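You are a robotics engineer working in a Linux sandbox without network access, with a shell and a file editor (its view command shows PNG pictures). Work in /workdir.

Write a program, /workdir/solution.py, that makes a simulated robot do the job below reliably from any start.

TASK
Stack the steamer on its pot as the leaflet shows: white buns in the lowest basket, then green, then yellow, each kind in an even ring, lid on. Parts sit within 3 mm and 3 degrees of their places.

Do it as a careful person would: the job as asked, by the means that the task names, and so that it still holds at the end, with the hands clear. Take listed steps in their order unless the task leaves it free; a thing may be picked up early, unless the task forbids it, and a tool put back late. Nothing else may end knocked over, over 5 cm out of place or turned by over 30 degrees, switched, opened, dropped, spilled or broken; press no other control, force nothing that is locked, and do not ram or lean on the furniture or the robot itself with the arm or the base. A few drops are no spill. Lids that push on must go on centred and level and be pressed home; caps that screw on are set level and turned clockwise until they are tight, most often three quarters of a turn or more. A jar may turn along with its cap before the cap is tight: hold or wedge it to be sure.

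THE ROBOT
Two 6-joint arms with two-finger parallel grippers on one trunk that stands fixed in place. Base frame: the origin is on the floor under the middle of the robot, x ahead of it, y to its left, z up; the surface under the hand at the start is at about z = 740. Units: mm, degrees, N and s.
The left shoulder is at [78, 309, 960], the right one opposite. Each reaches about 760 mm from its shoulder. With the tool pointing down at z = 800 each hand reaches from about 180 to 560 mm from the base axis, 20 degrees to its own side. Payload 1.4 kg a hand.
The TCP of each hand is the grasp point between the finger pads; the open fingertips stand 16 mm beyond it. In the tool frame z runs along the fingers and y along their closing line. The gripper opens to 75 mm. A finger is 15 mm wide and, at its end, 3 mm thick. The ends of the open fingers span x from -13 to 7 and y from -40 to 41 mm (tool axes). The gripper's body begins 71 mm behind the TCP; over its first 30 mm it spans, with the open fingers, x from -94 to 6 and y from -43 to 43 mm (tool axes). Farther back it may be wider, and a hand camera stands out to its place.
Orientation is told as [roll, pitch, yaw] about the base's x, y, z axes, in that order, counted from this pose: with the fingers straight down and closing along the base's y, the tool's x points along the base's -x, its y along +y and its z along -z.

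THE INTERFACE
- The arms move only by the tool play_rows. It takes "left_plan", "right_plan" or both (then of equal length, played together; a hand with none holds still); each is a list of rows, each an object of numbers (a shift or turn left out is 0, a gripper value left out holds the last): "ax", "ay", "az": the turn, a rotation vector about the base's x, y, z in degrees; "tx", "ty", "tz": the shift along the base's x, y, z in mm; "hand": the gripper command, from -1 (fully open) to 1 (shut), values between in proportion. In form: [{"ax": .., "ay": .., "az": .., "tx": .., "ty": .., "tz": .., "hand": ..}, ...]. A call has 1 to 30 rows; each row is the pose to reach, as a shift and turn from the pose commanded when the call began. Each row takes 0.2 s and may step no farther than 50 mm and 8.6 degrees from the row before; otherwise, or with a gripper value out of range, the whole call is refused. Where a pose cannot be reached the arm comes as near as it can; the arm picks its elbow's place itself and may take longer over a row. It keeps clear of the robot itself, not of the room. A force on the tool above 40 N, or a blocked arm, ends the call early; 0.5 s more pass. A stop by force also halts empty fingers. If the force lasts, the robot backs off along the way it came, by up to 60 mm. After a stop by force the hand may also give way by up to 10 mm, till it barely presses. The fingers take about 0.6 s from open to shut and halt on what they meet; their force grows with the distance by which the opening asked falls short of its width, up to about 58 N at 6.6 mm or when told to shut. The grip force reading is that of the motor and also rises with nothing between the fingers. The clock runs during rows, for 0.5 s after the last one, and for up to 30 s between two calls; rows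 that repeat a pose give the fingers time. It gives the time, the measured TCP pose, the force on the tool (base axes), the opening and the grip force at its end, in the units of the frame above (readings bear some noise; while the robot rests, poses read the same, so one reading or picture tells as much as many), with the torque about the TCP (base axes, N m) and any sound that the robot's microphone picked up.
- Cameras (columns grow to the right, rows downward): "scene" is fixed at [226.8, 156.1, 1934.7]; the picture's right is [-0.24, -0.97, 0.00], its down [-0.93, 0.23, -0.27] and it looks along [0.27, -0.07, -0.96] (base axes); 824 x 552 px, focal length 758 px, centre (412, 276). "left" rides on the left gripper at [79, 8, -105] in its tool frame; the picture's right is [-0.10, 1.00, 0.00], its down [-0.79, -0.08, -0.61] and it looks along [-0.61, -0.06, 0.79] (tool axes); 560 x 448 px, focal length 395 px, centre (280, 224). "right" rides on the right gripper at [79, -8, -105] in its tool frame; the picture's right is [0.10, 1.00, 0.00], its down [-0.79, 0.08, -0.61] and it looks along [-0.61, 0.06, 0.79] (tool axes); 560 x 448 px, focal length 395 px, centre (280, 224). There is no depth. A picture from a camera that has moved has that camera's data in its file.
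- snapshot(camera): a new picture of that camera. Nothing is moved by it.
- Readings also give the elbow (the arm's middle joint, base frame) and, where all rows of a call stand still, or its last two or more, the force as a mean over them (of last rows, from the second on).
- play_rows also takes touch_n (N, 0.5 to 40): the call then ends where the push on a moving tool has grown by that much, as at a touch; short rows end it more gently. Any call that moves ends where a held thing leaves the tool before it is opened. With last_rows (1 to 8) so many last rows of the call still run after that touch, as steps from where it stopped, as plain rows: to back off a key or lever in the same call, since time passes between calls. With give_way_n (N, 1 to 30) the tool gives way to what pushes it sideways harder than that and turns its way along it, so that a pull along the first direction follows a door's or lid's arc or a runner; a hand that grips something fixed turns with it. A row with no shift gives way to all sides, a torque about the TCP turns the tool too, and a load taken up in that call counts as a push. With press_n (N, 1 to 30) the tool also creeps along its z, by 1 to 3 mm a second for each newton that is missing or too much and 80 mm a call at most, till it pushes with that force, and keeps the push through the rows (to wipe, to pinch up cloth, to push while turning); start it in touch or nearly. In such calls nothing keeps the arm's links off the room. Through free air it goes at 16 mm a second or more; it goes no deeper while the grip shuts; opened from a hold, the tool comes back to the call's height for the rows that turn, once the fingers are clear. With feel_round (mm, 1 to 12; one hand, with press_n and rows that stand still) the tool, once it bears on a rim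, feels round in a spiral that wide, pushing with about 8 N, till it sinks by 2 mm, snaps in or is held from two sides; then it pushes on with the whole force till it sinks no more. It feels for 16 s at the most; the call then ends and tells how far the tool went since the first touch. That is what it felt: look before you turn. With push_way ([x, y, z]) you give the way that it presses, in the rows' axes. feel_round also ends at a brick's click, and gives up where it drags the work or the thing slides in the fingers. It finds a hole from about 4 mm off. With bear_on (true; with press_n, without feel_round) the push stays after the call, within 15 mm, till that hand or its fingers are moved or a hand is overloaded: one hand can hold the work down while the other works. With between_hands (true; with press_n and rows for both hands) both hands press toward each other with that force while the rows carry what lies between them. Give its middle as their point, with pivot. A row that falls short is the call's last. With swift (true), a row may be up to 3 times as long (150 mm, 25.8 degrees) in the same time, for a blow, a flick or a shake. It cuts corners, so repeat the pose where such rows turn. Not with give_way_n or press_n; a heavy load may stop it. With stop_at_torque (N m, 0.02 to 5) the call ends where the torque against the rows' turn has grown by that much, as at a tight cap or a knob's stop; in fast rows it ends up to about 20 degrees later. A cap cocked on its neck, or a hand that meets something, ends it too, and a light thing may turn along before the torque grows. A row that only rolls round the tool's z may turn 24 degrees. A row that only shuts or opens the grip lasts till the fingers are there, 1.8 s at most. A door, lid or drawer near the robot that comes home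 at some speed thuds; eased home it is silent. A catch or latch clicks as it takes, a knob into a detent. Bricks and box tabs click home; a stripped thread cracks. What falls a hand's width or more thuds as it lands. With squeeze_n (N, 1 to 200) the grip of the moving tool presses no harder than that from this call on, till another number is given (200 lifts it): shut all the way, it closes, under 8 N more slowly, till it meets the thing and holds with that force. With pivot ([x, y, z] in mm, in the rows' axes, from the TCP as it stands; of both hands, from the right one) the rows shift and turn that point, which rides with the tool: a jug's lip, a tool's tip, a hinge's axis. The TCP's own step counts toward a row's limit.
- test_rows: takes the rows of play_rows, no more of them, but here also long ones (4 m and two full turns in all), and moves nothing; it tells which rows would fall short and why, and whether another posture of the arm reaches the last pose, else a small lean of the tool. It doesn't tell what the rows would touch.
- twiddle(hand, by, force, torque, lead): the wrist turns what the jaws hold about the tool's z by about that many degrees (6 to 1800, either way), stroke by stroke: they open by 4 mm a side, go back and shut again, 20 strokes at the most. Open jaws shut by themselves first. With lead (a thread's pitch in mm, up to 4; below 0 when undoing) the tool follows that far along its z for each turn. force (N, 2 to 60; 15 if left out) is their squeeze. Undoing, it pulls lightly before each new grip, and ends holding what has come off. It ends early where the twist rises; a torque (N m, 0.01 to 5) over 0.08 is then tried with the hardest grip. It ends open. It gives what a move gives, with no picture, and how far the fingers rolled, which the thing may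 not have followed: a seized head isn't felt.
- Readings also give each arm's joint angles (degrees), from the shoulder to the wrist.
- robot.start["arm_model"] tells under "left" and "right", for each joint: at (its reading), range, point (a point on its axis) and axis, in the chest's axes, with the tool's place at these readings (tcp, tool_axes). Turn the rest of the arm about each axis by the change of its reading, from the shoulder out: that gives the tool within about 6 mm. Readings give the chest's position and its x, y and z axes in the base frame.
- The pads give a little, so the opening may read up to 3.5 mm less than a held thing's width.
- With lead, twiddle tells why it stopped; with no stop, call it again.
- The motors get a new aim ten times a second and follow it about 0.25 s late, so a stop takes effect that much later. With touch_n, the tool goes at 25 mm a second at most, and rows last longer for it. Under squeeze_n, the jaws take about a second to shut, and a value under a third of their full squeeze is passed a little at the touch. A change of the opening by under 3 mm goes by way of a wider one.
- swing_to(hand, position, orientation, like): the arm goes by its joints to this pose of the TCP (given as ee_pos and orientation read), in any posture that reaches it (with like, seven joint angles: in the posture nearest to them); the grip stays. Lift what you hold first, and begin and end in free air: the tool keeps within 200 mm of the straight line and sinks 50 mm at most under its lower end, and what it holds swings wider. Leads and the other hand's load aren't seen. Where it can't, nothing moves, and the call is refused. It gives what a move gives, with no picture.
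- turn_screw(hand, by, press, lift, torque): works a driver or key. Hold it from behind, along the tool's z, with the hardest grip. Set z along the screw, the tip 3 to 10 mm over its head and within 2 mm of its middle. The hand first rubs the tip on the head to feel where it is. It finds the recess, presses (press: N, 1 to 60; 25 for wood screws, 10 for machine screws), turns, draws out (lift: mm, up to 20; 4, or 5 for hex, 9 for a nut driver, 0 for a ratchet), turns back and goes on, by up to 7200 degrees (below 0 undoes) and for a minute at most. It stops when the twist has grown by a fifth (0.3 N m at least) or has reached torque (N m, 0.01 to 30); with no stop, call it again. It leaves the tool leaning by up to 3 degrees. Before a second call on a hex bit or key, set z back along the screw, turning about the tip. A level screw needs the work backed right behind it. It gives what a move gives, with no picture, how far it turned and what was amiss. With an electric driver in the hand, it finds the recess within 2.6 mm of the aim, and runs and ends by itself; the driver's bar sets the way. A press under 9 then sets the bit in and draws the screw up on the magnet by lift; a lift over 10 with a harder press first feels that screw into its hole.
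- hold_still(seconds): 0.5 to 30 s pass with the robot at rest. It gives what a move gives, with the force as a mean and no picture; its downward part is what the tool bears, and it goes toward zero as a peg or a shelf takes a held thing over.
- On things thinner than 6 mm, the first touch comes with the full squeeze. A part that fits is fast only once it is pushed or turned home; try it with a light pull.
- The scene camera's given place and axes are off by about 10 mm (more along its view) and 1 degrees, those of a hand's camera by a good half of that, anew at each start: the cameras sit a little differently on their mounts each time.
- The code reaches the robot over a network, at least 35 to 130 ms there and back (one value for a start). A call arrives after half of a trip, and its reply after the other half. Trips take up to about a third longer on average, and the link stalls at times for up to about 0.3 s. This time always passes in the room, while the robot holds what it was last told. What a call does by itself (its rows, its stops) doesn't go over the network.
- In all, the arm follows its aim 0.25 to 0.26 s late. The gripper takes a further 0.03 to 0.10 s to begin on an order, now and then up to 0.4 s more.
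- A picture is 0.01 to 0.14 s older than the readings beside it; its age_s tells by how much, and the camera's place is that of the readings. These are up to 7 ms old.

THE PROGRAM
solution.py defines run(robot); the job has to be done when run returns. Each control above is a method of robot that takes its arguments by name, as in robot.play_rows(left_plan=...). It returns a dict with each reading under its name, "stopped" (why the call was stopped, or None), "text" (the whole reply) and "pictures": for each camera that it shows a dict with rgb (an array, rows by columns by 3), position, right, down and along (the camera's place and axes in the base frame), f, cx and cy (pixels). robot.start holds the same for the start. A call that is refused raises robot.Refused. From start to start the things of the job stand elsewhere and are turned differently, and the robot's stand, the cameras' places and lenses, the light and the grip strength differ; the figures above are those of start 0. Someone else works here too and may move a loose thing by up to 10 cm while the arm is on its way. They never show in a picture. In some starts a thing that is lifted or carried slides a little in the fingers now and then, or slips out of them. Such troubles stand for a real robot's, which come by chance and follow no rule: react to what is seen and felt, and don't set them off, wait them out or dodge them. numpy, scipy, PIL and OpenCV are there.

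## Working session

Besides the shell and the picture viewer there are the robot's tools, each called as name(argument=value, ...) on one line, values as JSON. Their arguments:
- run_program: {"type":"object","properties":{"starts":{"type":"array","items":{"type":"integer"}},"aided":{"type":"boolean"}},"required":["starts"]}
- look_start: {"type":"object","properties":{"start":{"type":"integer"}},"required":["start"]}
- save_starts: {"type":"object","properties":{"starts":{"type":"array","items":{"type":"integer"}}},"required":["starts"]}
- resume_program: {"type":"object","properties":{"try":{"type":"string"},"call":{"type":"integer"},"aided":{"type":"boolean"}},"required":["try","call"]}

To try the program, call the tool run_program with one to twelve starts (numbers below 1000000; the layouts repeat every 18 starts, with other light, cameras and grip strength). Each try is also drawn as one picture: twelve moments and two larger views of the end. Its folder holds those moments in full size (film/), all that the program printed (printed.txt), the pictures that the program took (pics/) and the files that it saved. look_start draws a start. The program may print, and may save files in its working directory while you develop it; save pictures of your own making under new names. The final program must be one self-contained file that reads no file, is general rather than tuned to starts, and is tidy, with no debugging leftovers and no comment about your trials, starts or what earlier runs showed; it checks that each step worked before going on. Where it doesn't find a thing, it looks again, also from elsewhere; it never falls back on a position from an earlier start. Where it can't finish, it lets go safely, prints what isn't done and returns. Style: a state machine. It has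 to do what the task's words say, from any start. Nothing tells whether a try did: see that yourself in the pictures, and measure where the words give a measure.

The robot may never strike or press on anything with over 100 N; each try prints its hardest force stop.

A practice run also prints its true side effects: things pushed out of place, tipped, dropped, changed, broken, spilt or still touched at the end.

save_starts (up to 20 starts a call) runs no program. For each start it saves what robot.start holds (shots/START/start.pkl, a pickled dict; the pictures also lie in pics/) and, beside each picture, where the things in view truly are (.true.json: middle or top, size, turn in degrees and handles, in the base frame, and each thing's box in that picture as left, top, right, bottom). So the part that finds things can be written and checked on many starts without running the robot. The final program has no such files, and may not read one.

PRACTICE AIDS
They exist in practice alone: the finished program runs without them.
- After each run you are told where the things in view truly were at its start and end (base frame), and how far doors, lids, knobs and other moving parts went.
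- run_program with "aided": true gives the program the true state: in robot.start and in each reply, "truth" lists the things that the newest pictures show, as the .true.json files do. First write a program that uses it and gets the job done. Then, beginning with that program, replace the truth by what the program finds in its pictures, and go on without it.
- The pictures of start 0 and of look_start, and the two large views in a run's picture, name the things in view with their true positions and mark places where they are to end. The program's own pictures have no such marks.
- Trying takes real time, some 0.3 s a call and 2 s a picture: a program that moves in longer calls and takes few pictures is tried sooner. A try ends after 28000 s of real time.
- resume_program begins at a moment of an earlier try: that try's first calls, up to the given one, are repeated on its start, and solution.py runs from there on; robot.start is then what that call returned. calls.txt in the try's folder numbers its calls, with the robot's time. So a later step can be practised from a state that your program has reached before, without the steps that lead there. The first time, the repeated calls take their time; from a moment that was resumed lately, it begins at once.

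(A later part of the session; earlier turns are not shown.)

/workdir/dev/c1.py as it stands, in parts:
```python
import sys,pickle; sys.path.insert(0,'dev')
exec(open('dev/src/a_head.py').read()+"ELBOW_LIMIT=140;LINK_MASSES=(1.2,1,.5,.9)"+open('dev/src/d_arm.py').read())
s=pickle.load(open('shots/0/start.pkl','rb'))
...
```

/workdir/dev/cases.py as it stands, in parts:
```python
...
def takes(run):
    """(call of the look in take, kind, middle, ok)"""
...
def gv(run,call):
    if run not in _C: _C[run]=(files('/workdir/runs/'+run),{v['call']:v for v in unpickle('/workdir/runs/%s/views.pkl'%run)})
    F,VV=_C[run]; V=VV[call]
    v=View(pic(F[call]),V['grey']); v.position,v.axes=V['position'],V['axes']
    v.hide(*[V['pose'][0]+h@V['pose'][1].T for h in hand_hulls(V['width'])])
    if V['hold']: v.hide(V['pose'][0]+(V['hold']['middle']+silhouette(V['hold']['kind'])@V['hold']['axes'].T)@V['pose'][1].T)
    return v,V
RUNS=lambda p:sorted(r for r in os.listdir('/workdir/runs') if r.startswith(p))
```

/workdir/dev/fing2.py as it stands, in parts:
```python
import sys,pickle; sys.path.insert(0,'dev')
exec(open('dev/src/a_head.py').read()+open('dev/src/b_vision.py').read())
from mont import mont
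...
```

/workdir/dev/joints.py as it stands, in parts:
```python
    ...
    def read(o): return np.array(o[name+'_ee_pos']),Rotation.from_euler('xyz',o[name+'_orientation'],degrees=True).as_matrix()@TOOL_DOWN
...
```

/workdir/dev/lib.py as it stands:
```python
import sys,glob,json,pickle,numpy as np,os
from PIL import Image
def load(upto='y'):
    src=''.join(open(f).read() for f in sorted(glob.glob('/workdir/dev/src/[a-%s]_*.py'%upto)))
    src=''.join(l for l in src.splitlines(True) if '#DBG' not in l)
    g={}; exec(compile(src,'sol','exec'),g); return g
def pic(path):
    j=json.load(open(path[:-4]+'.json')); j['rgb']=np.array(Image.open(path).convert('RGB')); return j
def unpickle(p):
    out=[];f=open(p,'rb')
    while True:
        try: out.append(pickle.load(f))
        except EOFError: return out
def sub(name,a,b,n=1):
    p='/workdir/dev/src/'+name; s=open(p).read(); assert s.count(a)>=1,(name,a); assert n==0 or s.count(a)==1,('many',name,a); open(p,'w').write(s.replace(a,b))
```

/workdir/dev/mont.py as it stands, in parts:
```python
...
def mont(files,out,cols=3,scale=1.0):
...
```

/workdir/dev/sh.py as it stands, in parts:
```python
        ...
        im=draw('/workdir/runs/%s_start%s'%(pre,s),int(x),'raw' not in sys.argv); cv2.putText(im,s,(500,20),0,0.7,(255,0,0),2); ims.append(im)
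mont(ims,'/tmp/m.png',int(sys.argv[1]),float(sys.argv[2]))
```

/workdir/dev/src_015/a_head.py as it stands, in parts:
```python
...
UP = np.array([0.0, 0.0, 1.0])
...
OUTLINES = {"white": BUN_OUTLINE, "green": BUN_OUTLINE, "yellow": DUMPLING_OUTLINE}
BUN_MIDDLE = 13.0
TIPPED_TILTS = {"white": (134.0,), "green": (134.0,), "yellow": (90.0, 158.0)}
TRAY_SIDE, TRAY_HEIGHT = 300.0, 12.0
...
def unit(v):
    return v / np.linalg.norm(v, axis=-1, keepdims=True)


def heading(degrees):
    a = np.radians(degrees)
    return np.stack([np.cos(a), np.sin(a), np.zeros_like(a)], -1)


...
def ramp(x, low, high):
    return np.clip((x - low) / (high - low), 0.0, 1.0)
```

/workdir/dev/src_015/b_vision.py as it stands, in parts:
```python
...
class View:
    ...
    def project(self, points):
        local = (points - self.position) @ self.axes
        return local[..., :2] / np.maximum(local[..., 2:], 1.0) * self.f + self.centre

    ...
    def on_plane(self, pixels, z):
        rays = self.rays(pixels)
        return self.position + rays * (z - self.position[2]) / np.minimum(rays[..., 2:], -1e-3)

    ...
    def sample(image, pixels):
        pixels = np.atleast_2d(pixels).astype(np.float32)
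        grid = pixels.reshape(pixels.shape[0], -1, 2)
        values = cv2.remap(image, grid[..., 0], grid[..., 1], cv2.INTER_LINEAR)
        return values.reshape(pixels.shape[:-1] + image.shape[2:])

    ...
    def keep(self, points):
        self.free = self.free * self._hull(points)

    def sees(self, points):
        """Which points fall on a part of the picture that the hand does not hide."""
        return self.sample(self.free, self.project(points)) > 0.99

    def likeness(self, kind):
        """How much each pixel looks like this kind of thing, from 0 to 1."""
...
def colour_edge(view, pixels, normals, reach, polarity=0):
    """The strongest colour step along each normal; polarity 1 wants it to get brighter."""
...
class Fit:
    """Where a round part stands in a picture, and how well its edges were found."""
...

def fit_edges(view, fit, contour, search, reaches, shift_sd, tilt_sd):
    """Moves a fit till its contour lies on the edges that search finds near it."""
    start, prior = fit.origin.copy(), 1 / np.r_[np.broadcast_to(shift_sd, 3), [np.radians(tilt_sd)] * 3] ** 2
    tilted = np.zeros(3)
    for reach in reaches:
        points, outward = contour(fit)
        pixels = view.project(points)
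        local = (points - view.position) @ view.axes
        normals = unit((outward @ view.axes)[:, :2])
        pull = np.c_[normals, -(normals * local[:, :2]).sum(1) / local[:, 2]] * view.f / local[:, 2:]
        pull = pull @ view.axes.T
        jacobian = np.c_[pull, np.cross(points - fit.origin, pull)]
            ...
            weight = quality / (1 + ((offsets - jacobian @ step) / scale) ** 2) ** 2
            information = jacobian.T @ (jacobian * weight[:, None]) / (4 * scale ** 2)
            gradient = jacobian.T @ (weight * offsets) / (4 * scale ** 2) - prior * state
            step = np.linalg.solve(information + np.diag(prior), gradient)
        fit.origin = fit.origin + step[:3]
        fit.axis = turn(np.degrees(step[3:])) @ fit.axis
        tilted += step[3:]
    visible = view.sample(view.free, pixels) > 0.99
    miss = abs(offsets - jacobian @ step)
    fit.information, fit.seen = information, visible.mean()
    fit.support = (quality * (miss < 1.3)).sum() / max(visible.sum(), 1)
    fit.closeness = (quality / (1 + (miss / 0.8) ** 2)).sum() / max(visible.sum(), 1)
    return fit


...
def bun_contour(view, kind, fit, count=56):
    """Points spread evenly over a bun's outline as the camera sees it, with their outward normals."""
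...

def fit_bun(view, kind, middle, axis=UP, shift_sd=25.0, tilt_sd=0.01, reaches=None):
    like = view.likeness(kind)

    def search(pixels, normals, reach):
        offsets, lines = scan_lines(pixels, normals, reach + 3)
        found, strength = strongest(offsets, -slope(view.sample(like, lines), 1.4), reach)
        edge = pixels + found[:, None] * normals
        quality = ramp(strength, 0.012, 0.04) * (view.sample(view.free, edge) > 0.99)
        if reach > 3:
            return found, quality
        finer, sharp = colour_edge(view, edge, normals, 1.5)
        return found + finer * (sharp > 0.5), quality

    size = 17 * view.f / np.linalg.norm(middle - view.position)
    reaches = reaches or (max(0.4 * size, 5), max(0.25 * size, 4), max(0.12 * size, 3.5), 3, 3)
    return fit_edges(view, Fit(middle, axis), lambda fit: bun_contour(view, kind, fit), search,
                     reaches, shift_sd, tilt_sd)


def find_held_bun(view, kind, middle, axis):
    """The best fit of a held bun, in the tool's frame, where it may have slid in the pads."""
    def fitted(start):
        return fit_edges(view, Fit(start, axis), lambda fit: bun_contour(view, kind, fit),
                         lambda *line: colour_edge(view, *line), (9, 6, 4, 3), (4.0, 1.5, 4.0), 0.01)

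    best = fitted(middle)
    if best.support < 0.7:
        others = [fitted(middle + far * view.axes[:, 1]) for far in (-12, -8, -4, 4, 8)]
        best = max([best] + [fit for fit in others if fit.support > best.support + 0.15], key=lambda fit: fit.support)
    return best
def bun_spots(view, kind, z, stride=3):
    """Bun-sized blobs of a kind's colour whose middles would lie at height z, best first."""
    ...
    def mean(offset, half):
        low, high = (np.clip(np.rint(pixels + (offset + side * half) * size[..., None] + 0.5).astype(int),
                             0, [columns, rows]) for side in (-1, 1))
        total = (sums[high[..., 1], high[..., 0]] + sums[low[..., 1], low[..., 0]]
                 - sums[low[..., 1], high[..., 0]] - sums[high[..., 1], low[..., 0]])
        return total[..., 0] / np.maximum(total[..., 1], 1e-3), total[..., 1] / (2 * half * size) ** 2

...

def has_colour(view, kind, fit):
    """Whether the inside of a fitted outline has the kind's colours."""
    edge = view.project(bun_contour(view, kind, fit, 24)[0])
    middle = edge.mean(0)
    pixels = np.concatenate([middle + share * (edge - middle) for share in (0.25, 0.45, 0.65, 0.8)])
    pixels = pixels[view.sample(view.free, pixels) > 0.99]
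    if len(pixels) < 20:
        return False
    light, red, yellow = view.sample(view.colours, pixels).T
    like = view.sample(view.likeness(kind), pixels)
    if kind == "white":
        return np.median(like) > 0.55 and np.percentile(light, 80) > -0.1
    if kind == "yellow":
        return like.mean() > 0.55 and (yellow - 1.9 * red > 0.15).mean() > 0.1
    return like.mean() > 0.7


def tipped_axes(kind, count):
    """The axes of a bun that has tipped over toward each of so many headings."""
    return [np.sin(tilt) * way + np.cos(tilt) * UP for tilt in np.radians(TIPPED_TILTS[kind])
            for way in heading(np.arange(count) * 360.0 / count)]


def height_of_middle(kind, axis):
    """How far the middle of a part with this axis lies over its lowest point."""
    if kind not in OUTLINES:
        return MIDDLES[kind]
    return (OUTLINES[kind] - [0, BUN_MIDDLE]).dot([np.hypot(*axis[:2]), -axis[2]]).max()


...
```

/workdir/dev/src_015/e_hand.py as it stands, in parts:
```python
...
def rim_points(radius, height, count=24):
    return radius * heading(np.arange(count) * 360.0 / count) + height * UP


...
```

```bash
cd /workdir/dev && cat > t32.py <<'E'
from cases import *
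D=[]
for run in RUNS('015'):
    for call,kind,m,ok in takes(run):
        if kind in OUTLINES:
            v,V=gv(run,call)
            t=min((t for t in V['things'] if t[0]==kind),key=lambda t:np.linalg.norm(t[1]-m),default=None)
            if t is None: continue
            top=[x for x in V['things'] if x[4]][0]
            ins=np.hypot(*(top[1]-t[1])[:2])<64
            D.append(dict(run=run[-2:],call=call,kind=kind,m=t[1],axis=t[3],ok=ok,ins=ins,top=top[1]))
pickle.dump(D,open('/tmp/takes.pkl','wb')); print(len(D),sum(d['ok'] for d in D),sum(d['ins'] for d in D))
E
python3 t32.py; cat > t33.py <<'E'
from cases import *
D=pickle.load(open('/tmp/takes.pkl','rb'))
def view(d):
    v,V=gv('015_start'+d['run'],d['call'])
    if d['ins']: v.keep(d['top']+rim_points(65,0,48))
    return v
def support(view,fit,kind,mm):
    P,N=bun_contour(view,kind,fit); px=view.project(P); n=unit((N@view.axes)[:,:2])
    tol=max(1.3,mm*view.f/np.linalg.norm(fit.origin-view.position))
    f,q=colour_edge(view,px,n,tol+1.7); vis=view.sample(view.free,px)>0.99
    return (q*(abs(f)<tol)).sum()/max(vis.sum(),1)
def track(v,kind,m,axis,sd=(8,8,3)):
    return fit_edges(v,Fit(m,axis),lambda f:bun_contour(v,kind,f),lambda *l:colour_edge(v,*l),(10,6,4,3),sd,0.01)
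def inside(view,kind,fit):
    edge = view.project(bun_contour(view, kind, fit, 24)[0]); middle = edge.mean(0)
    pixels = np.concatenate([middle + share * (edge - middle) for share in (0.25, 0.45, 0.65, 0.8)])
    pixels = pixels[view.sample(view.free, pixels) > 0.99]
    return view.sample(view.likeness(kind),pixels).mean() if len(pixels)>10 else -1
if __name__=='__main__':
  for d in D:
    v=view(d); k=d['kind']
    a=fit_bun(v,k,d['m'],d['axis']); a2=fit_bun(v,k,d['m'],d['axis'],(12,12,3)); b=track(v,k,d['m'],d['axis'])
    bad=not d['ok'] or a.support<0.62 or np.linalg.norm(a.origin-d['m'])>4 or np.linalg.norm((a.origin-b.origin)[:2])>1.2
    if bad: print(d['run'],d['call'],k[0],'in' if d['ins'] else '  ','ok' if d['ok'] else 'NO','T' if d['axis'][2]<1 else ' ','A',(a.origin-d['m']).round(1),'%.2f %.2f'%(a.support,a.seen),'A2',(a2.origin-d['m']).round(1),'%.2f %.2f'%(a2.support,support(v,a2,k,0.65)),'B',(b.origin-d['m']).round(1),'%.2f %.2f seen %.2f like %.2f'%(b.support,support(v,b,k,0.65),b.seen,inside(v,k,b)),has_colour(v,k,b))
E
python3 t33.py | sed -E 's/ +/ /g; s/\[ /[/g' | head -70
```

```text
382 321 114
38 65 w NO A [1.6 -1. -1.1] 0.80 1.00 A2 [1.4 -0.7 -0.7] 0.80 0.88 B [1.6 -0.9 -0.9] 0.88 0.89 seen 1.00 like 0.72 False
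38 99 w in ok A [2. -0.4 -2.2] 0.72 0.77 A2 [0.8 1.1 0.4] 0.72 0.91 B [0.3 1.6 1.2] 0.95 0.98 seen 0.73 like 0.87 True
38 147 w in ok A [1.6 4. -0.2] 0.76 0.66 A2 [1.5 3.9 -0.1] 0.76 0.84 B [1.4 3.8 0. ] 0.81 0.81 seen 0.66 like 0.68 True
38 180 w NO A [10.3 -4.9 -1.7] 0.52 1.00 A2 [1.4 1.4 -0.1] 0.60 0.69 B [-2.9 3.9 -0.4] 0.55 0.64 seen 1.00 like 0.67 True
38 187 w ok A [0.6 0.6 -3.4] 0.83 0.96 A2 [0.6 0.9 -3.3] 0.83 0.88 B [1.2 -2.9 -3.2] 0.44 0.53 seen 1.00 like 0.79 True
38 199 w NO A [7.1 -7.8 0.6] 0.45 1.00 A2 [6. -7. 0.9] 0.41 0.61 B [-2.3 -0.1 0.8] 0.50 0.59 seen 1.00 like 0.70 True
38 234 w in ok A [1.1 0.8 0.4] 0.75 1.00 A2 [1.2 0.8 0.4] 0.73 0.77 B [-0.3 -0.9 1.3] 0.79 0.89 seen 1.00 like 0.81 True
38 283 w in NO A [-2.3 -1. 3.1] 0.74 0.62 A2 [0.2 -1. -0.1] 0.65 0.79 B [-0.2 -0.6 0.4] 0.87 0.84 seen 0.66 like 0.68 False
38 367 w ok A [-1.7 6. 4.5] 0.72 0.66 A2 [-1.6 6. 4.4] 0.72 0.90 B [-0. 0.8 0. ] 0.22 0.28 seen 0.57 like 0.75 True
38 374 w NO A [4.4 2.6 0.7] 0.46 1.00 A2 [4. 2.3 0.8] 0.42 0.67 B [0.7 0.1 0.6] 0.77 0.82 seen 1.00 like 0.73 True
38 550 g ok A [2.8 1.3 1.7] 0.95 1.00 A2 [2.6 1.2 1.1] 0.95 0.93 B [1.8 0.6 0.1] 0.91 0.93 seen 1.00 like 1.00 True
38 592 g in ok A [2.5 2.3 -3.9] 0.76 0.68 A2 [0.4 0.3 -0.4] 0.67 0.83 B [-0.2 -0.3 0.7] 0.84 0.87 seen 0.64 like 0.88 True
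38 654 g in ok A [2.3 1.9 -2.8] 0.70 0.79 A2 [0.7 1.7 -0.3] 0.74 0.68 B [0.6 1.6 0.6] 0.79 0.77 seen 0.75 like 0.84 True
38 793 y ok A [-0.1 -1.7 0.1] 0.62 1.00 A2 [-0. -1.7 0.1] 0.62 0.71 B [-0. -1.5 0.2] 0.64 0.71 seen 1.00 like 0.96 True
38 820 y ok A [0.5 2.9 -2. ] 0.66 1.00 A2 [-0.1 0.4 0.6] 0.68 0.80 B [-0.2 0.3 0.7] 0.75 0.80 seen 1.00 like 0.96 True
38 849 y in NO A [0.4 -2.1 2. ] 0.48 1.00 A2 [1. -1.4 1.6] 0.46 0.64 B [1.4 -0.9 1.1] 0.54 0.65 seen 1.00 like 0.97 True
39 144 w ok A [-1.7 -0.9 1.3] 0.57 1.00 A2 [-1.6 -1.2 1.2] 0.55 0.89 B [-3.6 1.7 0.8] 0.54 0.60 seen 1.00 like 0.58 True
39 187 w ok A [0.1 -1.3 -0.8] 0.67 1.00 A2 [0.2 -1.1 -0.7] 0.67 0.70 B [0.8 0.8 -0.1] 0.81 0.86 seen 1.00 like 0.87 True
39 210 w ok A [-2.2 0.5 1.3] 0.66 1.00 A2 [-2. 0.6 1. ] 0.68 0.81 B [-0.2 0.9 -0.5] 0.67 0.76 seen 1.00 like 0.79 True
39 236 w ok A [-1.2 1.2 -0.7] 0.66 1.00 A2 [-1.3 1.4 -0.6] 0.66 0.82 B [-1.9 2.4 -0.3] 0.86 0.91 seen 1.00 like 0.62 True
39 432 g in ok A [0.2 -4. 0.2] 0.59 1.00 A2 [0.2 -3.5 0.4] 0.62 0.62 B [0.8 0.6 2.4] 0.78 0.83 seen 1.00 like 1.00 True
39 506 g in ok A [0.1 -0.3 0.8] 0.80 1.00 A2 [0.2 -0.2 0.7] 0.80 0.73 B [-2.4 -2.9 2.1] 0.80 0.88 seen 1.00 like 0.98 True
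39 535 g in ok A [0.8 2.2 0.1] 0.68 1.00 A2 [0.7 2. 0.2] 0.66 0.69 B [-1.7 0.1 1.4] 0.86 0.89 seen 1.00 like 0.99 True
39 602 g in ok A [0.2 2. 1.3] 0.93 0.82 A2 [0.4 1.5 1. ] 0.87 0.84 B [-0.4 3.3 2. ] 0.89 0.98 seen 0.79 like 0.94 True
39 679 g NO A [-3.8 1.6 5. ] 0.45 1.00 A2 [-0.5 -2.1 1.6] 0.29 0.53 B [-0.6 -2.4 0.3] 0.43 0.54 seen 1.00 like 0.95 True
39 691 g NO A [0.1 4.9 1.7] 0.32 1.00 A2 [0.2 3.5 0.9] 0.32 0.55 B [0.6 -0.8 0.3] 0.43 0.54 seen 1.00 like 0.97 True
39 698 g NO A [-2.6 -0.4 1.4] 0.38 1.00 A2 [-1.4 0.3 0.6] 0.34 0.67 B [-1.8 0.2 0.8] 0.56 0.63 seen 1.00 like 0.94 True
39 731 g ok A [0.9 -0.6 4.6] 0.61 1.00 A2 [2.8 -3. 2.9] 0.50 0.61 B [-0.5 -0.2 0.7] 0.49 0.61 seen 1.00 like 0.90 True
39 780 g in ok A [3.7 0.1 -0.9] 0.77 0.70 A2 [2.9 0. -0. ] 0.76 0.74 B [2.4 0.2 0.4] 0.82 0.82 seen 0.68 like 0.81 True
40 145 w NO A [-0.5 -0.7 -0.1] 0.66 1.00 A2 [-0.7 -0.2 0.1] 0.64 0.80 B [-0.5 -1. -0.1] 0.70 0.73 seen 1.00 like 0.61 False
40 152 w ok A [-0.8 -0.4 0.2] 0.71 1.00 A2 [-0.8 -0.4 0.1] 0.73 0.83 B [-1. -1.5 -0.5] 0.76 0.80 seen 1.00 like 0.79 True
40 197 w NO A [-1.8 0.7 1.1] 0.57 1.00 A2 [-1.7 0.5 1. ] 0.57 0.84 B [-1.8 0.7 1. ] 0.77 0.86 seen 1.00 like 0.58 False
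40 319 g in ok A [0.1 -0.1 0.4] 0.84 1.00 A2 [0.1 -0.1 0.4] 0.84 0.68 B [2. 2.5 1.6] 0.93 0.96 seen 1.00 like 0.99 True
40 338 g in ok A [-0.5 -1.3 0.1] 0.68 1.00 A2 [-0.5 -1.3 0.1] 0.68 0.64 B [1.1 1.8 1.4] 0.87 0.91 seen 1.00 like 0.99 True
40 405 g in ok A [0. 0.9 0.3] 0.77 1.00 A2 [0.1 1. 0.3] 0.77 0.77 B [-1.7 -0.7 1.1] 0.82 0.88 seen 1.00 like 1.00 True
40 428 g ok A [-1.9 1.3 -1.4] 0.91 1.00 A2 [-2.1 1.3 -1.3] 0.93 0.96 B [3.1 2.2 -2.5] 0.54 0.61 seen 1.00 like 1.00 True
40 476 g in ok A [1. 0.6 0.2] 0.84 1.00 A2 [1. 0.7 0.2] 0.84 0.73 B [0.3 2.9 1.3] 0.93 0.93 seen 1.00 like 0.97 True
40 655 y ok A [1.4 -1.8 -2.2] 0.62 1.00 A2 [-0.5 1. -0.5] 0.59 0.64 B [0.3 -0.2 -0.8] 0.66 0.75 seen 1.00 like 0.99 True
40 700 y ok A [-2.3 -0.6 1.9] 0.68 1.00 A2 [-2.4 -0.5 1.9] 0.66 0.68 B [-0.6 -2.3 2.4] 0.57 0.66 seen 1.00 like 0.98 True
40 723 y ok A [-2.5 -0.6 -1.8] 0.62 1.00 A2 [-4.3 -0.2 -0.7] 0.55 0.55 B [-4.3 -0.1 0.1] 0.68 0.73 seen 1.00 like 0.97 True
40 746 y in ok A [4.7 1.5 -3.1] 0.50 0.68 A2 [2.4 1.9 -0.7] 0.53 0.51 B [-1.3 1.5 0. ] 0.44 0.47 seen 0.64 like 0.78 True
40 763 y in ok A [-0.2 -7. -4.5] 0.54 0.70 A2 [-0.2 -3.8 -1.1] 0.55 0.66 B [-0.5 -2.5 -0.3] 0.57 0.59 seen 0.68 like 0.80 True
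40 842 y ok A [1.7 -3.6 -0.1] 0.55 1.00 A2 [1.7 -3.4 -0.1] 0.50 0.73 B [-0.3 2.1 0.1] 0.62 0.68 seen 1.00 like 0.98 True
41 117 w NO A [-3. 0.7 -1.1] 0.89 1.00 A2 [-3. 0.8 -0.9] 0.88 0.96 B [-3. 0.9 -0.8] 0.96 0.96 seen 1.00 like 0.82 False
41 225 w NO A [0.2 2.2 -0. ] 0.73 1.00 A2 [0.2 2.1 -0. ] 0.73 0.95 B [0.4 1.8 -0.1] 0.87 0.93 seen 1.00 like 0.84 False
41 306 w NO A [1. 2.5 0.3] 0.75 1.00 A2 [1. 2.4 0.3] 0.75 0.88 B [1. 2.5 0.3] 0.87 0.87 seen 1.00 like 0.83 False
41 539 g in ok A [1.2 -0.6 0.6] 0.61 1.00 A2 [1.3 -0.5 0.5] 0.61 0.70 B [-0.5 -1.5 1.2] 0.73 0.80 seen 1.00 like 1.00 True
41 608 g in ok A [1.1 0.8 0.9] 0.88 0.77 A2 [1.3 0.5 0.7] 0.84 0.83 B [0.2 3.2 2. ] 0.98 0.98 seen 0.75 like 0.98 True
41 695 g in NO A [0. 0. 0.] 0.00 0.61 A2 [0.1 -1.8 -0. ] 0.03 0.45 B [1.9 -0.4 0. ] 0.46 0.50 seen 0.64 like 0.10 False
41 857 y in NO A [7. -5.1 0.9] 0.36 0.80 A2 [7.1 -5.1 0.8] 0.33 0.38 B [-0.8 -0.9 0.4] 0.29 0.32 seen 0.66 like 0.42 False
41 864 y in ok A [3.7 -1.8 -2. ] 0.54 0.70 A2 [2.1 -1.3 -0.4] 0.54 0.57 B [0.5 -1.1 0.3] 0.66 0.71 seen 0.66 like 0.83 True
41 912 y in NO A [3.7 -1.8 -0.7] 0.47 0.71 A2 [3.1 -1.6 -0.1] 0.53 0.55 B [1.8 -1.3 0.4] 0.59 0.70 seen 0.70 like 0.87 True
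41 922 y in ok A [4.8 -2.3 -1. ] 0.46 0.73 A2 [4.4 -2.2 -0.6] 0.46 0.51 B [2. -1.7 0.8] 0.49 0.67 seen 0.70 like 0.84 True
41 997 y in NO A [7.7 -5.7 -4.1] 0.25 0.71 A2 [0.4 -4.3 -0. ] 0.08 0.31 B [2.5 -1.1 0.3] 0.24 0.30 seen 0.70 like 0.33 False
41 1004 y in NO A [3. -0.9 5.8] 0.50 1.00 A2 [7.7 2.3 1.2] 0.32 0.47 B [2.5 -0.9 0. ] 0.39 0.45 seen 0.80 like 0.98 True
41 1011 y in NO A [4.9 -3.2 -2.3] 0.44 0.70 A2 [3. -2.8 -0.5] 0.44 0.59 B [1.6 -2.2 0.4] 0.68 0.73 seen 0.66 like 0.88 True
41 1019 y in ok A [-1.5 1.9 -0.7] 0.71 0.75 A2 [-1.7 0.6 -0.4] 0.69 0.79 B [-1.9 0.2 -0.3] 0.71 0.73 seen 0.71 like 0.98 True
41 1059 y in ok A [5.1 -1.8 0.4] 0.45 0.75 A2 [4.9 -1.7 0.1] 0.48 0.49 B [1.6 -0.8 0.1] 0.58 0.68 seen 0.68 like 0.80 True
41 1124 y ok A [3.3 -0.2 -1.7] 0.55 1.00 A2 [2.8 0.2 -1.4] 0.57 0.64 B [2.3 0.7 -0.3] 0.61 0.77 seen 1.00 like 0.95 True
41 1158 y in ok A [2.9 -2.1 -1.9] 0.59 0.73 A2 [2.5 -1.9 -1.1] 0.46 0.51 B [0.4 -1. 1.5] 0.53 0.62 seen 0.71 like 0.88 True
41 1201 y ok A [0.2 0.7 0.1] 0.55 1.00 A2 [0.3 0.6 0.1] 0.54 0.59 B [0.3 0.6 0.8] 0.64 0.79 seen 1.00 like 0.96 True
41 1247 y NO A [1.4 -1.8 -1.7] 0.52 1.00 A2 [1. -1.3 -1.2] 0.54 0.68 B [0.1 -0.1 0.1] 0.64 0.80 seen 1.00 like 0.97 True
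41 1337 y in NO A [8.1 -0.8 -4.6] 0.37 0.68 A2 [3.4 -0.5 -0.1] 0.47 0.63 B [3.2 -0.4 0.2] 0.61 0.63 seen 0.68 like 0.82 True
41 1412 y in ok A [1.3 -0.3 -2.9] 0.61 0.64 A2 [-1. -0.2 -0.6] 0.53 0.51 B [0. 0.1 -0.3] 0.54 0.57 seen 0.64 like 0.89 True
41 1505 y ok A [0.4 3.4 -1.4] 0.57 1.00 A2 [0.2 3.1 -1.2] 0.57 0.77 B [-0.6 1.1 -0. ] 0.61 0.71 seen 1.00 like 0.97 True
41 1531 y ok A [1. 2.3 -0.7] 0.61 1.00 A2 [0.8 2.2 -0.5] 0.62 0.72 B [1. 2.1 -0.5] 0.59 0.70 seen 1.00 like 0.98 True
44 83 w ok A [-2.3 -11.4 -11.1] 0.59 1.00 A2 [-1.6 -0.4 -0.3] 0.71 0.85 B [-1.6 -0.3 -0.3] 0.85 0.87 seen 1.00 like 0.82 True
44 110 w NO A [-3.3 -7.2 -2.7] 0.50 1.00 A2 [-2.6 0.6 -0.4] 0.68 0.93 B [-2.6 0.9 -0.3] 0.86 0.91 seen 1.00 like 0.74 True
44 117 w NO A [6.3 -5.8 -2.1] 0.44 1.00 A2 [0.8 2.6 -0.2] 0.65 0.87 B [1. 2.2 -0.3] 0.86 0.78 seen 1.00 like 0.73 True
44 195 w in ok A [-1.5 3. 5.1] 0.79 0.70 A2 [1.3 3.7 1. ] 0.70 0.76 B [1.7 3.5 0.7] 0.75 0.74 seen 0.71 like 0.78 True
```

```bash
cd /workdir/dev && python3 - <<'E'
from lib import sub
sub('b_vision.py','''def fit_edges(view, fit, contour, search, reaches, shift_sd, tilt_sd):
    """Moves a fit till its contour lies on the edges that search finds near it."""''','''def fit_edges(view, fit, contour, search, reaches, shift_sd, tilt_sd, roughness=0.0):
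    """Moves a fit till its contour lies on the edges that search finds near it, which may be rough by some mm."""''')
sub('b_vision.py','''    miss = abs(offsets - jacobian @ step)
    fit.information, fit.seen = information, visible.mean()
    fit.support = (quality * (miss < 1.3)).sum() / max(visible.sum(), 1)
    fit.closeness = (quality / (1 + (miss / 0.8) ** 2)).sum() / max(visible.sum(), 1)''','''    miss = abs(offsets - jacobian @ step) / np.maximum(1.3, roughness * view.f / local[:, 2])
    fit.information, fit.seen = information, visible.mean()
    fit.support = (quality * (miss < 1)).sum() / max(visible.sum(), 1)
    fit.closeness = (quality / (1 + (miss / 0.6) ** 2)).sum() / max(visible.sum(), 1)''')
sub('b_vision.py','''def fit_bun(view, kind, middle, axis=UP, shift_sd=25.0, tilt_sd=0.01, reaches=None):
    like''','''def fit_bun(view, kind, middle, axis=UP, shift_sd=25.0, reaches=None):
    """Fits a bun's outline to where its colour ends."""
    like''')
sub('b_vision.py','''                     reaches, shift_sd, tilt_sd)


def find_held_bun''','''                     reaches, shift_sd, 0.01, 0.65)


def fit_bun_edges(view, kind, middle, axis, shift_sd, roughness=0.0):
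    """Fits a bun's outline to edges of any colour."""
    return fit_edges(view, Fit(middle, axis), lambda fit: bun_contour(view, kind, fit),
                     lambda *line: colour_edge(view, *line), (9, 6, 4, 3), shift_sd, 0.01, roughness)


def track_bun(view, kind, middle, axis):
    """The fit of a bun that is expected at a place. From near by, its known height keeps the fit from straying."""
    distance = np.linalg.norm(middle - view.position)
    fit = fit_bun(view, kind, middle, axis, (20, 20, (distance / 77) ** 2))
    if fit.support < 0.68 and distance < 200:
        fit = max(fit, fit_bun_edges(view, kind, middle, axis, (8, 8, 3), 0.65), key=lambda fit: fit.support)
        fit.information *= 0.1
    return fit


def find_held_bun''')
sub('b_vision.py','''    def fitted(start):
        return fit_edges(view, Fit(start, axis), lambda fit: bun_contour(view, kind, fit),
                         lambda *line: colour_edge(view, *line), (9, 6, 4, 3), (4.0, 1.5, 4.0), 0.01)

    best = fitted(middle)
    if best.support < 0.7:
        others = [fitted(middle + far * view.axes[:, 1]) for far in (-12, -8, -4, 4, 8)]
''','''    best = fit_bun_edges(view, kind, middle, axis, (4, 1.5, 4))
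    if best.support < 0.7:
        others = [fit_bun_edges(view, kind, middle + far * view.axes[:, 1], axis, (4, 1.5, 4))
                  for far in (-12, -8, -4, 4, 8)]
''')
sub('b_vision.py','''def has_colour(view, kind, fit):
    """Whether the inside of a fitted outline has the kind's colours."""''','''def has_colour(view, kind, fit, expected=False):
    """Whether the inside of a fitted outline has the kind's colours; an expected bun may lie in shade."""''')
sub('b_vision.py','''    if kind == "white":
        return np.median(like) > 0.55''','''    if expected:
        return like.mean() > (0.52 if kind == "white" else 0.65)
    if kind == "white":
        return np.median(like) > 0.55''')
E
cat > t34.py <<'E'
from t33 import *
rng=np.random.default_rng(0); out=[];fp=[];sh=[]
for d in D:
    v=view(d); k=d['kind']
    def acc(m):
        f=track_bun(v,k,m,d['axis']); return f,(f.seen>0.4 and f.support>0.55 and has_colour(v,k,f,True))
    f,ok=acc(d['m'])
    if not ok or np.linalg.norm(f.origin-d['m'])>5: print(d['run'],d['call'],k[0],'in' if d['ins'] else '  ','ok' if d['ok'] else 'NO',ok,(f.origin-d['m']).round(1),'%.2f %.2f %.2f'%(f.support,f.seen,inside(v,k,f)))
    out.append(ok)
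    if ok and not d['ins']:
        m=f.origin+heading(rng.uniform(0,360))*rng.uniform(36,50)
        if v.sees(m[None]).all():
            g,o=acc(m); fp.append(o)
            if o: print('   FP',d['run'],d['call'],k,(g.origin-f.origin).round(0),round(g.support,2),round(inside(v,k,g),2))
        m=f.origin+heading(rng.uniform(0,360))*rng.uniform(5,25); g,o=acc(m); sh.append((o,np.linalg.norm(g.origin-f.origin),np.linalg.norm(m-f.origin)))
print(np.mean(out),len(fp),np.mean(fp)); sh=np.array(sh); print('shifted: found',((sh[:,0]>0)&(sh[:,1]<3)).mean(),'wrong',((sh[:,0]>0)&(sh[:,1]>3)).mean(), sh[(sh[:,0]>0)&(sh[:,1]>3),1:].round(0).tolist())
E
python3 t34.py | sed -E 's/ +/ /g; s/\[ /[/g' | head -70
```

```text
38 367 w ok True [-1.5 6.1 4.3] 0.77 0.66 0.76
41 695 g in NO False [2.1 -0.3 0. ] 0.50 0.64 0.09
41 857 y in NO False [7. -5.1 0.8] 0.40 0.80 0.65
41 997 y in NO False [-3.2 -1.7 -0.2] 0.36 0.59 0.18
41 1004 y in NO False [2.6 -0.9 -0.1] 0.48 0.80 0.97
44 244 w NO False [-2. -0.1 -0.1] 0.07 1.00 0.21
44 251 w NO False [0.3 -0.6 -0. ] 0.05 1.00 0.26
44 279 w NO False [-1.4 -1.6 -0.2] 0.05 1.00 0.23
44 286 w NO False [-0.4 0.5 -0.1] 0.06 1.00 0.16
44 335 w NO False [0.6 0.4 0. ] 0.05 1.00 0.14
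44 507 w NO False [0.4 -1.1 0.2] 0.06 1.00 0.24
44 514 w NO False [1. -1.3 0.1] 0.05 1.00 0.21
44 755 w NO False [0.4 -0.4 0. ] 0.06 1.00 0.20
44 762 w NO False [-0. 1. 0.2] 0.05 1.00 0.19
44 829 w NO False [0.8 -0.8 0. ] 0.07 1.00 0.28
44 836 w NO False [0.2 -1.2 -0.2] 0.05 1.00 0.22
44 883 w NO False [0.1 0.1 0. ] 0.06 1.00 0.15
44 890 w NO False [-0.5 0.5 0. ] 0.05 1.00 0.20
46 493 y ok True [-2.9 -19.2 -1.3] 0.82 1.00 0.96
46 622 y ok False [-2.9 -0.1 -0.4] 0.52 1.00 0.90
46 729 y ok False [-0.9 1.5 2. ] 0.46 1.00 0.78
46 774 y in ok False [0.7 -0.7 -0. ] 0.42 1.00 0.84
48 458 g ok True [-0.6 5.1 1.4] 0.98 1.00 1.00
48 603 g ok True [-4.5 1. 4. ] 0.68 1.00 1.00
48 987 g NO False [1.2 -0.9 -0.2] 0.50 1.00 0.96
48 994 g NO False [1. -0.4 -0.3] 0.41 1.00 0.80
48 1033 g ok True [-4.2 4.4 0.1] 0.95 1.00 1.00
53 197 w ok False [4. 2.3 -0.3] 0.16 1.00 0.47
0.9397905759162304 225 0.0
shifted: found 0.408 wrong 0.032 [[5.0, 9.0], [10.0, 11.0], [5.0, 25.0], [8.0, 22.0], [11.0, 20.0], [4.0, 12.0], [23.0, 25.0], [8.0, 12.0]]
```

```bash
cd /workdir/dev && python3 - <<'E'
from lib import sub
sub('a_head.py','''TIPPED_TILTS = {"white": (134.0,), "green": (134.0,), "yellow": (90.0, 158.0)}''','''TIPPED_TILTS = {"white": (54.0, 99.0, 134.0), "green": (54.0, 99.0, 134.0), "yellow": (92.0, 158.0)}''')
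E
cat > t35.py <<'E'
from cases import *
NM = {'white': 'pork bun', 'green': 'spinach bun', 'yellow': 'open dumpling'}
EX=[]
for run in RUNS('015'):
    L=open('/workdir/runs/%s/debug.txt'%run).read().splitlines(); st=None
    for l in L:
        if 'STATE' in l: st=l.split()[-1]; looks=[]
        if ' look ' in l: looks.append(int(l.split()[0][1:]))
        if '  axis ' in l:
            kind=l.split('axis')[1].split()[0]; looks=looks[-2:]
            v,V=gv(run,looks[-1]); c=v.on_plane(np.array([280,224-0.29*395]),757)
            t=min((t for t in V['things'] if t[0]==kind),key=lambda t:np.linalg.norm(t[1]-c))
            tr=[x for x in (V['truth'] or []) if x['name']==NM[kind]]; x=min(tr,key=lambda x:np.linalg.norm(np.array(x['centre'])-t[1]),default=None)
            EX.append((run,looks,kind,t[1],x and x.get('tilt'),x and np.linalg.norm(np.array(x['centre'])-t[1]).round()))
pickle.dump(EX,open('/tmp/ex.pkl','wb'))
for run,looks,kind,m,tilt,dd in EX:
    vs=[gv(run,c)[0] for c in looks]
    ag=lambda a:np.mean([fit_bun(v,kind,m,a,2.5,reaches=(7,5,3,3)).closeness for v in vs])
    ae=lambda a:np.mean([fit_bun_edges(v,kind,m,a,2.5,0.65).closeness for v in vs])
    A=tipped_axes(kind,16); n=len(A)//16
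    S=np.array([ag(a) for a in A]).reshape(n,16); E=np.array([ae(a) for a in A]).reshape(n,16)
    print(run[-2:],looks,kind[0],'tilt',tilt,dd,'| up %.2f'%ag(UP),S.max(1).round(2),S.argmax(1),'| edges up %.2f'%ae(UP),E.max(1).round(2),E.argmax(1))
E
python3 t35.py | sed -E 's/ +/ /g; s/\[ /[/g' | head -50
```

```text
38 [341, 343] w tilt 0 1.0 | up 0.62 [0.43 0.43 0.38] [4 9 8] | edges up 0.67 [0.5 0.47 0.47] [2 15 12]
38 [483] w tilt 0 4.0 | up 0.73 [0.6 0.6 0.55] [7 8 2] | edges up 0.67 [0.6 0.58 0.62] [13 15 13]
38 [545, 547] g tilt 0 1.0 | up 0.77 [0.56 0.51 0.49] [6 1 14] | edges up 0.75 [0.61 0.57 0.58] [8 1 14]
39 [113, 115] w tilt 0 6.0 | up 0.71 [0.49 0.51 0.48] [3 2 14] | edges up 0.67 [0.58 0.51 0.5 ] [6 1 14]
39 [362, 364] g tilt 134 11.0 | up 0.48 [0.69 0.62 0.63] [9 1 1] | edges up 0.51 [0.53 0.6 0.48] [8 1 14]
39 [645, 647] g tilt 134 5.0 | up 0.22 [0.45 0.43 0.62] [8 4 3] | edges up 0.37 [0.43 0.47 0.64] [4 4 3]
39 [674, 676] g tilt 54 6.0 | up 0.47 [0.72 0.48 0.49] [15 15 0] | edges up 0.55 [0.73 0.59 0.61] [15 0 1]
39 [686, 688] g tilt 54 5.0 | up 0.45 [0.77 0.48 0.43] [15 14 13] | edges up 0.58 [0.74 0.56 0.53] [15 14 13]
40 [65, 67] w tilt 0 2.0 | up 0.62 [0.49 0.44 0.38] [6 1 13] | edges up 0.69 [0.56 0.53 0.6 ] [6 0 13]
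40 [257, 259] g tilt 0 13.0 | up 0.78 [0.61 0.48 0.38] [6 13 11] | edges up 0.71 [0.57 0.56 0.49] [5 12 14]
40 [621, 623] y tilt 0 6.0 | up 0.52 [0.47 0.46] [13 13] | edges up 0.53 [0.5 0.46] [13 13]
40 [626, 628] y tilt 0 8.0 | up 0.61 [0.47 0.47] [3 15] | edges up 0.62 [0.5 0.48] [3 7]
40 [786, 788] y tilt 0 17.0 | up 0.62 [0.5 0.49] [4 0] | edges up 0.62 [0.56 0.53] [0 0]
40 [791, 793] y tilt 0 282.0 | up 0.63 [0.48 0.46] [1 13] | edges up 0.62 [0.54 0.53] [1 1]
41 [106, 108] w tilt 0 3.0 | up 0.72 [0.52 0.49 0.38] [11 2 4] | edges up 0.75 [0.61 0.56 0.47] [6 3 10]
41 [111, 113] w tilt 0 4.0 | up 0.66 [0.58 0.52 0.53] [11 14 0] | edges up 0.66 [0.59 0.64 0.55] [8 14 0]
41 [798, 800] y tilt 0 3.0 | up 0.63 [0.43 0.45] [2 2] | edges up 0.63 [0.51 0.57] [13 13]
41 [803, 805] y tilt 0 2.0 | up 0.61 [0.48 0.44] [3 6] | edges up 0.61 [0.52 0.51] [3 14]
41 [881, 883] y tilt 0 3.0 | up 0.63 [0.49 0.5 ] [12 12] | edges up 0.62 [0.52 0.53] [12 0]
41 [940, 942] y tilt 0 181.0 | up 0.62 [0.55 0.45] [15 15] | edges up 0.62 [0.58 0.51] [15 15]
41 [946, 948] y tilt 0 3.0 | up 0.64 [0.44 0.47] [15 12] | edges up 0.65 [0.53 0.53] [15 15]
41 [1083, 1085] y tilt 0 245.0 | up 0.63 [0.55 0.46] [15 15] | edges up 0.63 [0.58 0.52] [15 15]
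41 [1089, 1091] y tilt 0 3.0 | up 0.66 [0.47 0.47] [15 15] | edges up 0.67 [0.53 0.5 ] [15 15]
41 [1094, 1096] y tilt 0 6.0 | up 0.63 [0.48 0.48] [1 1] | edges up 0.61 [0.52 0.53] [1 1]
41 [1432, 1434] y tilt 0 4.0 | up 0.65 [0.52 0.45] [15 2] | edges up 0.65 [0.55 0.53] [15 15]
41 [1437, 1439] y tilt 0 90.0 | up 0.62 [0.49 0.48] [15 15] | edges up 0.64 [0.54 0.54] [3 15]
41 [1442, 1444] y tilt 0 2.0 | up 0.65 [0.49 0.5 ] [15 15] | edges up 0.65 [0.53 0.54] [15 15]
41 [1448, 1450] y tilt 0 6.0 | up 0.67 [0.5 0.5] [0 0] | edges up 0.67 [0.54 0.56] [0 4]
44 [86, 88] w tilt 0 4.0 | up 0.55 [0.45 0.44 0.37] [12 11 14] | edges up 0.50 [0.55 0.57 0.49] [9 12 14]
44 [220, 222] w tilt 0 3.0 | up 0.67 [0.59 0.42 0.47] [6 2 14] | edges up 0.70 [0.62 0.55 0.52] [6 14 13]
44 [274, 276] w tilt 0 1.0 | up 0.74 [0.6 0.55 0.45] [0 2 11] | edges up 0.76 [0.61 0.56 0.51] [10 11 6]
44 [328, 330] w tilt 0 2.0 | up 0.79 [0.6 0.56 0.45] [0 10 5] | edges up 0.79 [0.64 0.56 0.52] [10 10 8]
44 [487, 489] w tilt 0 2.0 | up 0.78 [0.57 0.54 0.41] [0 8 6] | edges up 0.78 [0.67 0.54 0.56] [9 10 9]
44 [640, 642] w tilt 0 3.0 | up 0.73 [0.66 0.49 0.52] [6 14 14] | edges up 0.75 [0.68 0.55 0.59] [6 14 14]
44 [657, 659] w tilt 0 2.0 | up 0.69 [0.57 0.54 0.48] [10 2 14] | edges up 0.72 [0.6 0.55 0.56] [12 2 14]
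44 [672, 674] w tilt 0 1.0 | up 0.71 [0.5 0.46 0.36] [3 2 15] | edges up 0.71 [0.54 0.51 0.51] [8 0 14]
44 [677, 679] w tilt 0 2.0 | up 0.72 [0.56 0.55 0.43] [10 2 5] | edges up 0.73 [0.58 0.55 0.47] [10 3 10]
44 [682, 684] w tilt 0 2.0 | up 0.66 [0.52 0.53 0.36] [2 10 7] | edges up 0.68 [0.56 0.57 0.44] [10 10 5]
44 [824, 826] w tilt 0 1.0 | up 0.77 [0.59 0.54 0.44] [0 2 5] | edges up 0.75 [0.63 0.54 0.52] [10 11 6]
44 [877, 879] w tilt 0 1.0 | up 0.73 [0.59 0.55 0.43] [0 2 13] | edges up 0.73 [0.66 0.58 0.5 ] [10 10 7]
45 [62, 64] w tilt 0 4.0 | up 0.71 [0.57 0.45 0.49] [6 14 14] | edges up 0.68 [0.55 0.55 0.52] [3 14 14]
45 [238, 240] g tilt 0 6.0 | up 0.74 [0.59 0.52 0.46] [10 2 14] | edges up 0.72 [0.63 0.55 0.54] [10 2 13]
46 [498, 500] y tilt 0 6.0 | up 0.13 [0.18 0.24] [6 14] | edges up 0.29 [0.36 0.37] [14 11]
46 [724, 726] y tilt 92 5.0 | up 0.43 [0.48 0.47] [8 0] | edges up 0.53 [0.52 0.62] [0 0]
46 [748, 750] y tilt 0 3.0 | up 0.61 [0.44 0.44] [12 3] | edges up 0.62 [0.49 0.52] [8 12]
46 [792, 794] y tilt 0 3.0 | up 0.55 [0.53 0.45] [0 15] | edges up 0.57 [0.63 0.52] [0 0]
48 [65, 67] w tilt 0 8.0 | up 0.74 [0.56 0.51 0.46] [7 2 14] | edges up 0.73 [0.57 0.54 0.51] [10 3 0]
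48 [287, 289] g tilt 0 3.0 | up 0.78 [0.59 0.54 0.5 ] [9 1 14] | edges up 0.77 [0.61 0.61 0.53] [10 1 15]
48 [389, 391] g tilt 0 6.0 | up 0.74 [0.6 0.48 0.32] [10 2 5] | edges up 0.71 [0.47 0.46 0.39] [9 2 5]
48 [395, 397] g tilt 134 8.0 | up 0.43 [0.53 0.42 0.42] [7 15 4] | edges up 0.40 [0.5 0.43 0.5 ] [7 15 4]
```

```bash
cd /workdir/dev && cat > t36.py <<'E'
from cases import *
EX=pickle.load(open('/tmp/ex.pkl','rb'))
def centre(v,kind,m):
    f=fit_bun(v,kind,m); sp=bun_spots(v,kind,m[2]); s=min(sp,key=lambda s:np.linalg.norm(s-m),default=m)
    if np.linalg.norm(s-m)<30:
        g=fit_bun(v,kind,s); f=max(f,g,key=lambda f:f.support)
    return v.project(f.origin)
for run,looks,kind,m,tilt,dd in EX:
    vs=[gv(run,c)[0] for c in looks]; px=[centre(v,kind,m) for v in vs]
    V=gv(run,looks[-1])[1]; z=740+4*(m[2]>756) if not tilt else None
    tr=min((x for x in V['truth']),key=lambda x:np.linalg.norm(np.array(x['centre'])-m)); z=744 if tr['foot_top_z'][0]>742 else 740
    def ag(a,F):
        return np.mean([F(v,v.on_plane(p,z+height_of_middle(kind,a)),a).closeness for v,p in zip(vs,px)])
    F1=lambda v,m,a:fit_bun(v,kind,m,a,(4,4,1.5),reaches=(7,5,3,3)); F2=lambda v,m,a:fit_bun_edges(v,kind,m,a,(4,4,1.5),0.65)
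    A=tipped_axes(kind,16); n=len(A)//16
    u1,u2=ag(UP,F1),ag(UP,F2)
    if not tilt and u1>0.62 and u2>0.62: continue
    S=np.array([ag(a,F1) for a in A]).reshape(n,16); E=np.array([ag(a,F2) for a in A]).reshape(n,16)
    print(run[-2:],looks,kind[0],'tilt',tilt,dd,'| up %.2f'%u1,S.max(1).round(2),S.argmax(1),'| edges up %.2f'%u2,E.max(1).round(2),E.argmax(1),'| sum %.2f'%((u1+u2)/2),((S+E)/2).max(1).round(2))
E
python3 t36.py | sed -E 's/ +/ /g; s/\[ /[/g' | head -50
```

```text
39 [362, 364] g tilt 134 11.0 | up 0.43 [0.7 0.63 0.79] [9 1 0] | edges up 0.49 [0.61 0.6 0.61] [8 1 0] | sum 0.46 [0.65 0.61 0.7 ]
39 [645, 647] g tilt 134 5.0 | up 0.37 [0.43 0.42 0.46] [8 11 3] | edges up 0.41 [0.47 0.48 0.5 ] [6 11 3] | sum 0.39 [0.45 0.45 0.48]
39 [674, 676] g tilt 54 6.0 | up 0.37 [0.67 0.47 0.47] [15 15 0] | edges up 0.47 [0.67 0.57 0.57] [15 0 0] | sum 0.42 [0.67 0.51 0.52]
39 [686, 688] g tilt 54 5.0 | up 0.37 [0.62 0.45 0.43] [15 14 11] | edges up 0.47 [0.64 0.52 0.53] [15 14 3] | sum 0.42 [0.63 0.48 0.44]
40 [621, 623] y tilt 0 6.0 | up 0.52 [0.45 0.42] [13 13] | edges up 0.52 [0.48 0.47] [12 13] | sum 0.52 [0.46 0.44]
40 [626, 628] y tilt 0 8.0 | up 0.61 [0.47 0.46] [11 3] | edges up 0.62 [0.49 0.49] [11 3] | sum 0.61 [0.48 0.47]
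40 [786, 788] y tilt 0 17.0 | up 0.62 [0.49 0.46] [0 4] | edges up 0.63 [0.51 0.5 ] [4 4] | sum 0.62 [0.49 0.48]
41 [803, 805] y tilt 0 2.0 | up 0.61 [0.44 0.45] [3 5] | edges up 0.61 [0.47 0.47] [3 3] | sum 0.61 [0.46 0.45]
41 [1094, 1096] y tilt 0 6.0 | up 0.63 [0.47 0.44] [1 15] | edges up 0.61 [0.5 0.45] [1 2] | sum 0.62 [0.48 0.44]
41 [1437, 1439] y tilt 0 90.0 | up 0.61 [0.4 0.4] [7 15] | edges up 0.62 [0.47 0.5 ] [7 4] | sum 0.62 [0.44 0.44]
44 [86, 88] w tilt 0 4.0 | up 0.59 [0.39 0.45 0.32] [0 9 3] | edges up 0.64 [0.53 0.49 0.44] [0 1 4] | sum 0.61 [0.46 0.42 0.37]
46 [498, 500] y tilt 0 6.0 | up 0.51 [0.48 0.45] [14 14] | edges up 0.51 [0.52 0.56] [3 3] | sum 0.51 [0.49 0.49]
46 [724, 726] y tilt 92 5.0 | up 0.43 [0.49 0.46] [0 2] | edges up 0.47 [0.52 0.58] [0 1] | sum 0.45 [0.5 0.5]
46 [748, 750] y tilt 0 3.0 | up 0.61 [0.4 0.46] [4 1] | edges up 0.62 [0.46 0.49] [4 1] | sum 0.62 [0.43 0.48]
46 [792, 794] y tilt 0 3.0 | up 0.56 [0.45 0.37] [0 1] | edges up 0.58 [0.52 0.46] [0 1] | sum 0.57 [0.49 0.41]
48 [395, 397] g tilt 134 8.0 | up 0.42 [0.47 0.44 0.57] [7 14 4] | edges up 0.39 [0.48 0.49 0.56] [6 12 4] | sum 0.40 [0.48 0.46 0.56]
48 [591, 593] g tilt 99 8.0 | up 0.43 [0.52 0.79 0.49] [4 2 15] | edges up 0.47 [0.59 0.72 0.56] [4 2 13] | sum 0.45 [0.55 0.75 0.51]
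48 [781, 783] g tilt 99 8.0 | up 0.33 [0.46 0.54 0.46] [6 10 2] | edges up 0.45 [0.52 0.52 0.51] [6 10 2] | sum 0.39 [0.49 0.53 0.48]
48 [1001, 1003] g tilt 99 2.0 | up 0.36 [0.41 0.72 0.44] [0 6 5] | edges up 0.48 [0.48 0.66 0.52] [12 6 5] | sum 0.42 [0.42 0.69 0.48]
48 [1424, 1426] y tilt 0 4.0 | up 0.62 [0.45 0.44] [12 1] | edges up 0.62 [0.49 0.46] [8 11] | sum 0.62 [0.47 0.45]
48 [1429, 1431] y tilt 0 101.0 | up 0.60 [0.39 0.45] [7 0] | edges up 0.60 [0.45 0.51] [10 0] | sum 0.60 [0.41 0.48]
48 [1441, 1443] y tilt 0 2.0 | up 0.60 [0.45 0.45] [11 0] | edges up 0.63 [0.5 0.47] [11 10] | sum 0.62 [0.48 0.45]
50 [841, 843] y tilt 0 3.0 | up 0.61 [0.48 0.44] [15 0] | edges up 0.60 [0.53 0.47] [15 0] | sum 0.60 [0.5 0.45]
50 [846, 848] y tilt 0 11.0 | up 0.61 [0.48 0.42] [4 0] | edges up 0.63 [0.51 0.51] [4 0] | sum 0.62 [0.5 0.46]
50 [851, 853] y tilt 0 438.0 | up 0.57 [0.35 0.42] [13 5] | edges up 0.59 [0.46 0.51] [9 4] | sum 0.58 [0.38 0.46]
50 [857, 859] y tilt 0 7.0 | up 0.63 [0.48 0.46] [2 14] | edges up 0.61 [0.49 0.48] [2 14] | sum 0.62 [0.48 0.47]
53 [65, 67] w tilt 0 3.0 | up 0.59 [0.38 0.4 0.4 ] [11 3 14] | edges up 0.59 [0.42 0.43 0.45] [1 11 14] | sum 0.59 [0.39 0.41 0.43]
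```

```bash
cd /workdir/dev && cat > t37.py <<'E'
from cases import *
EX=pickle.load(open('/tmp/ex.pkl','rb')); ims=[]
for run,looks,kind,m,tilt,dd in EX:
    if kind=='yellow' and (run[-2:]=='46' or looks[0] in (621,851,1429)):
        for c in looks:
            v=gv(run,c)[0]; p=v.project(m).astype(int); im=np.pad(v.rgb.astype(np.uint8),((70,70),(70,70),(0,0)))[p[1]:p[1]+140,p[0]:p[0]+140]
            light,red,yel=np.moveaxis(v.colours,-1,0); off=yel-1.9*red; fill=ramp(-off,0.0,0.12)*ramp(red,0.14,0.22)
            f=np.pad(fill,70)[p[1]:p[1]+140,p[0]:p[0]+140]; ims.append(np.vstack([im,np.repeat(f[...,None]*255,3,2).astype(np.uint8)]))
mont(ims,'/tmp/m.png',7,1.3)
E
python3 t37.py
```

```text
(no output)
```

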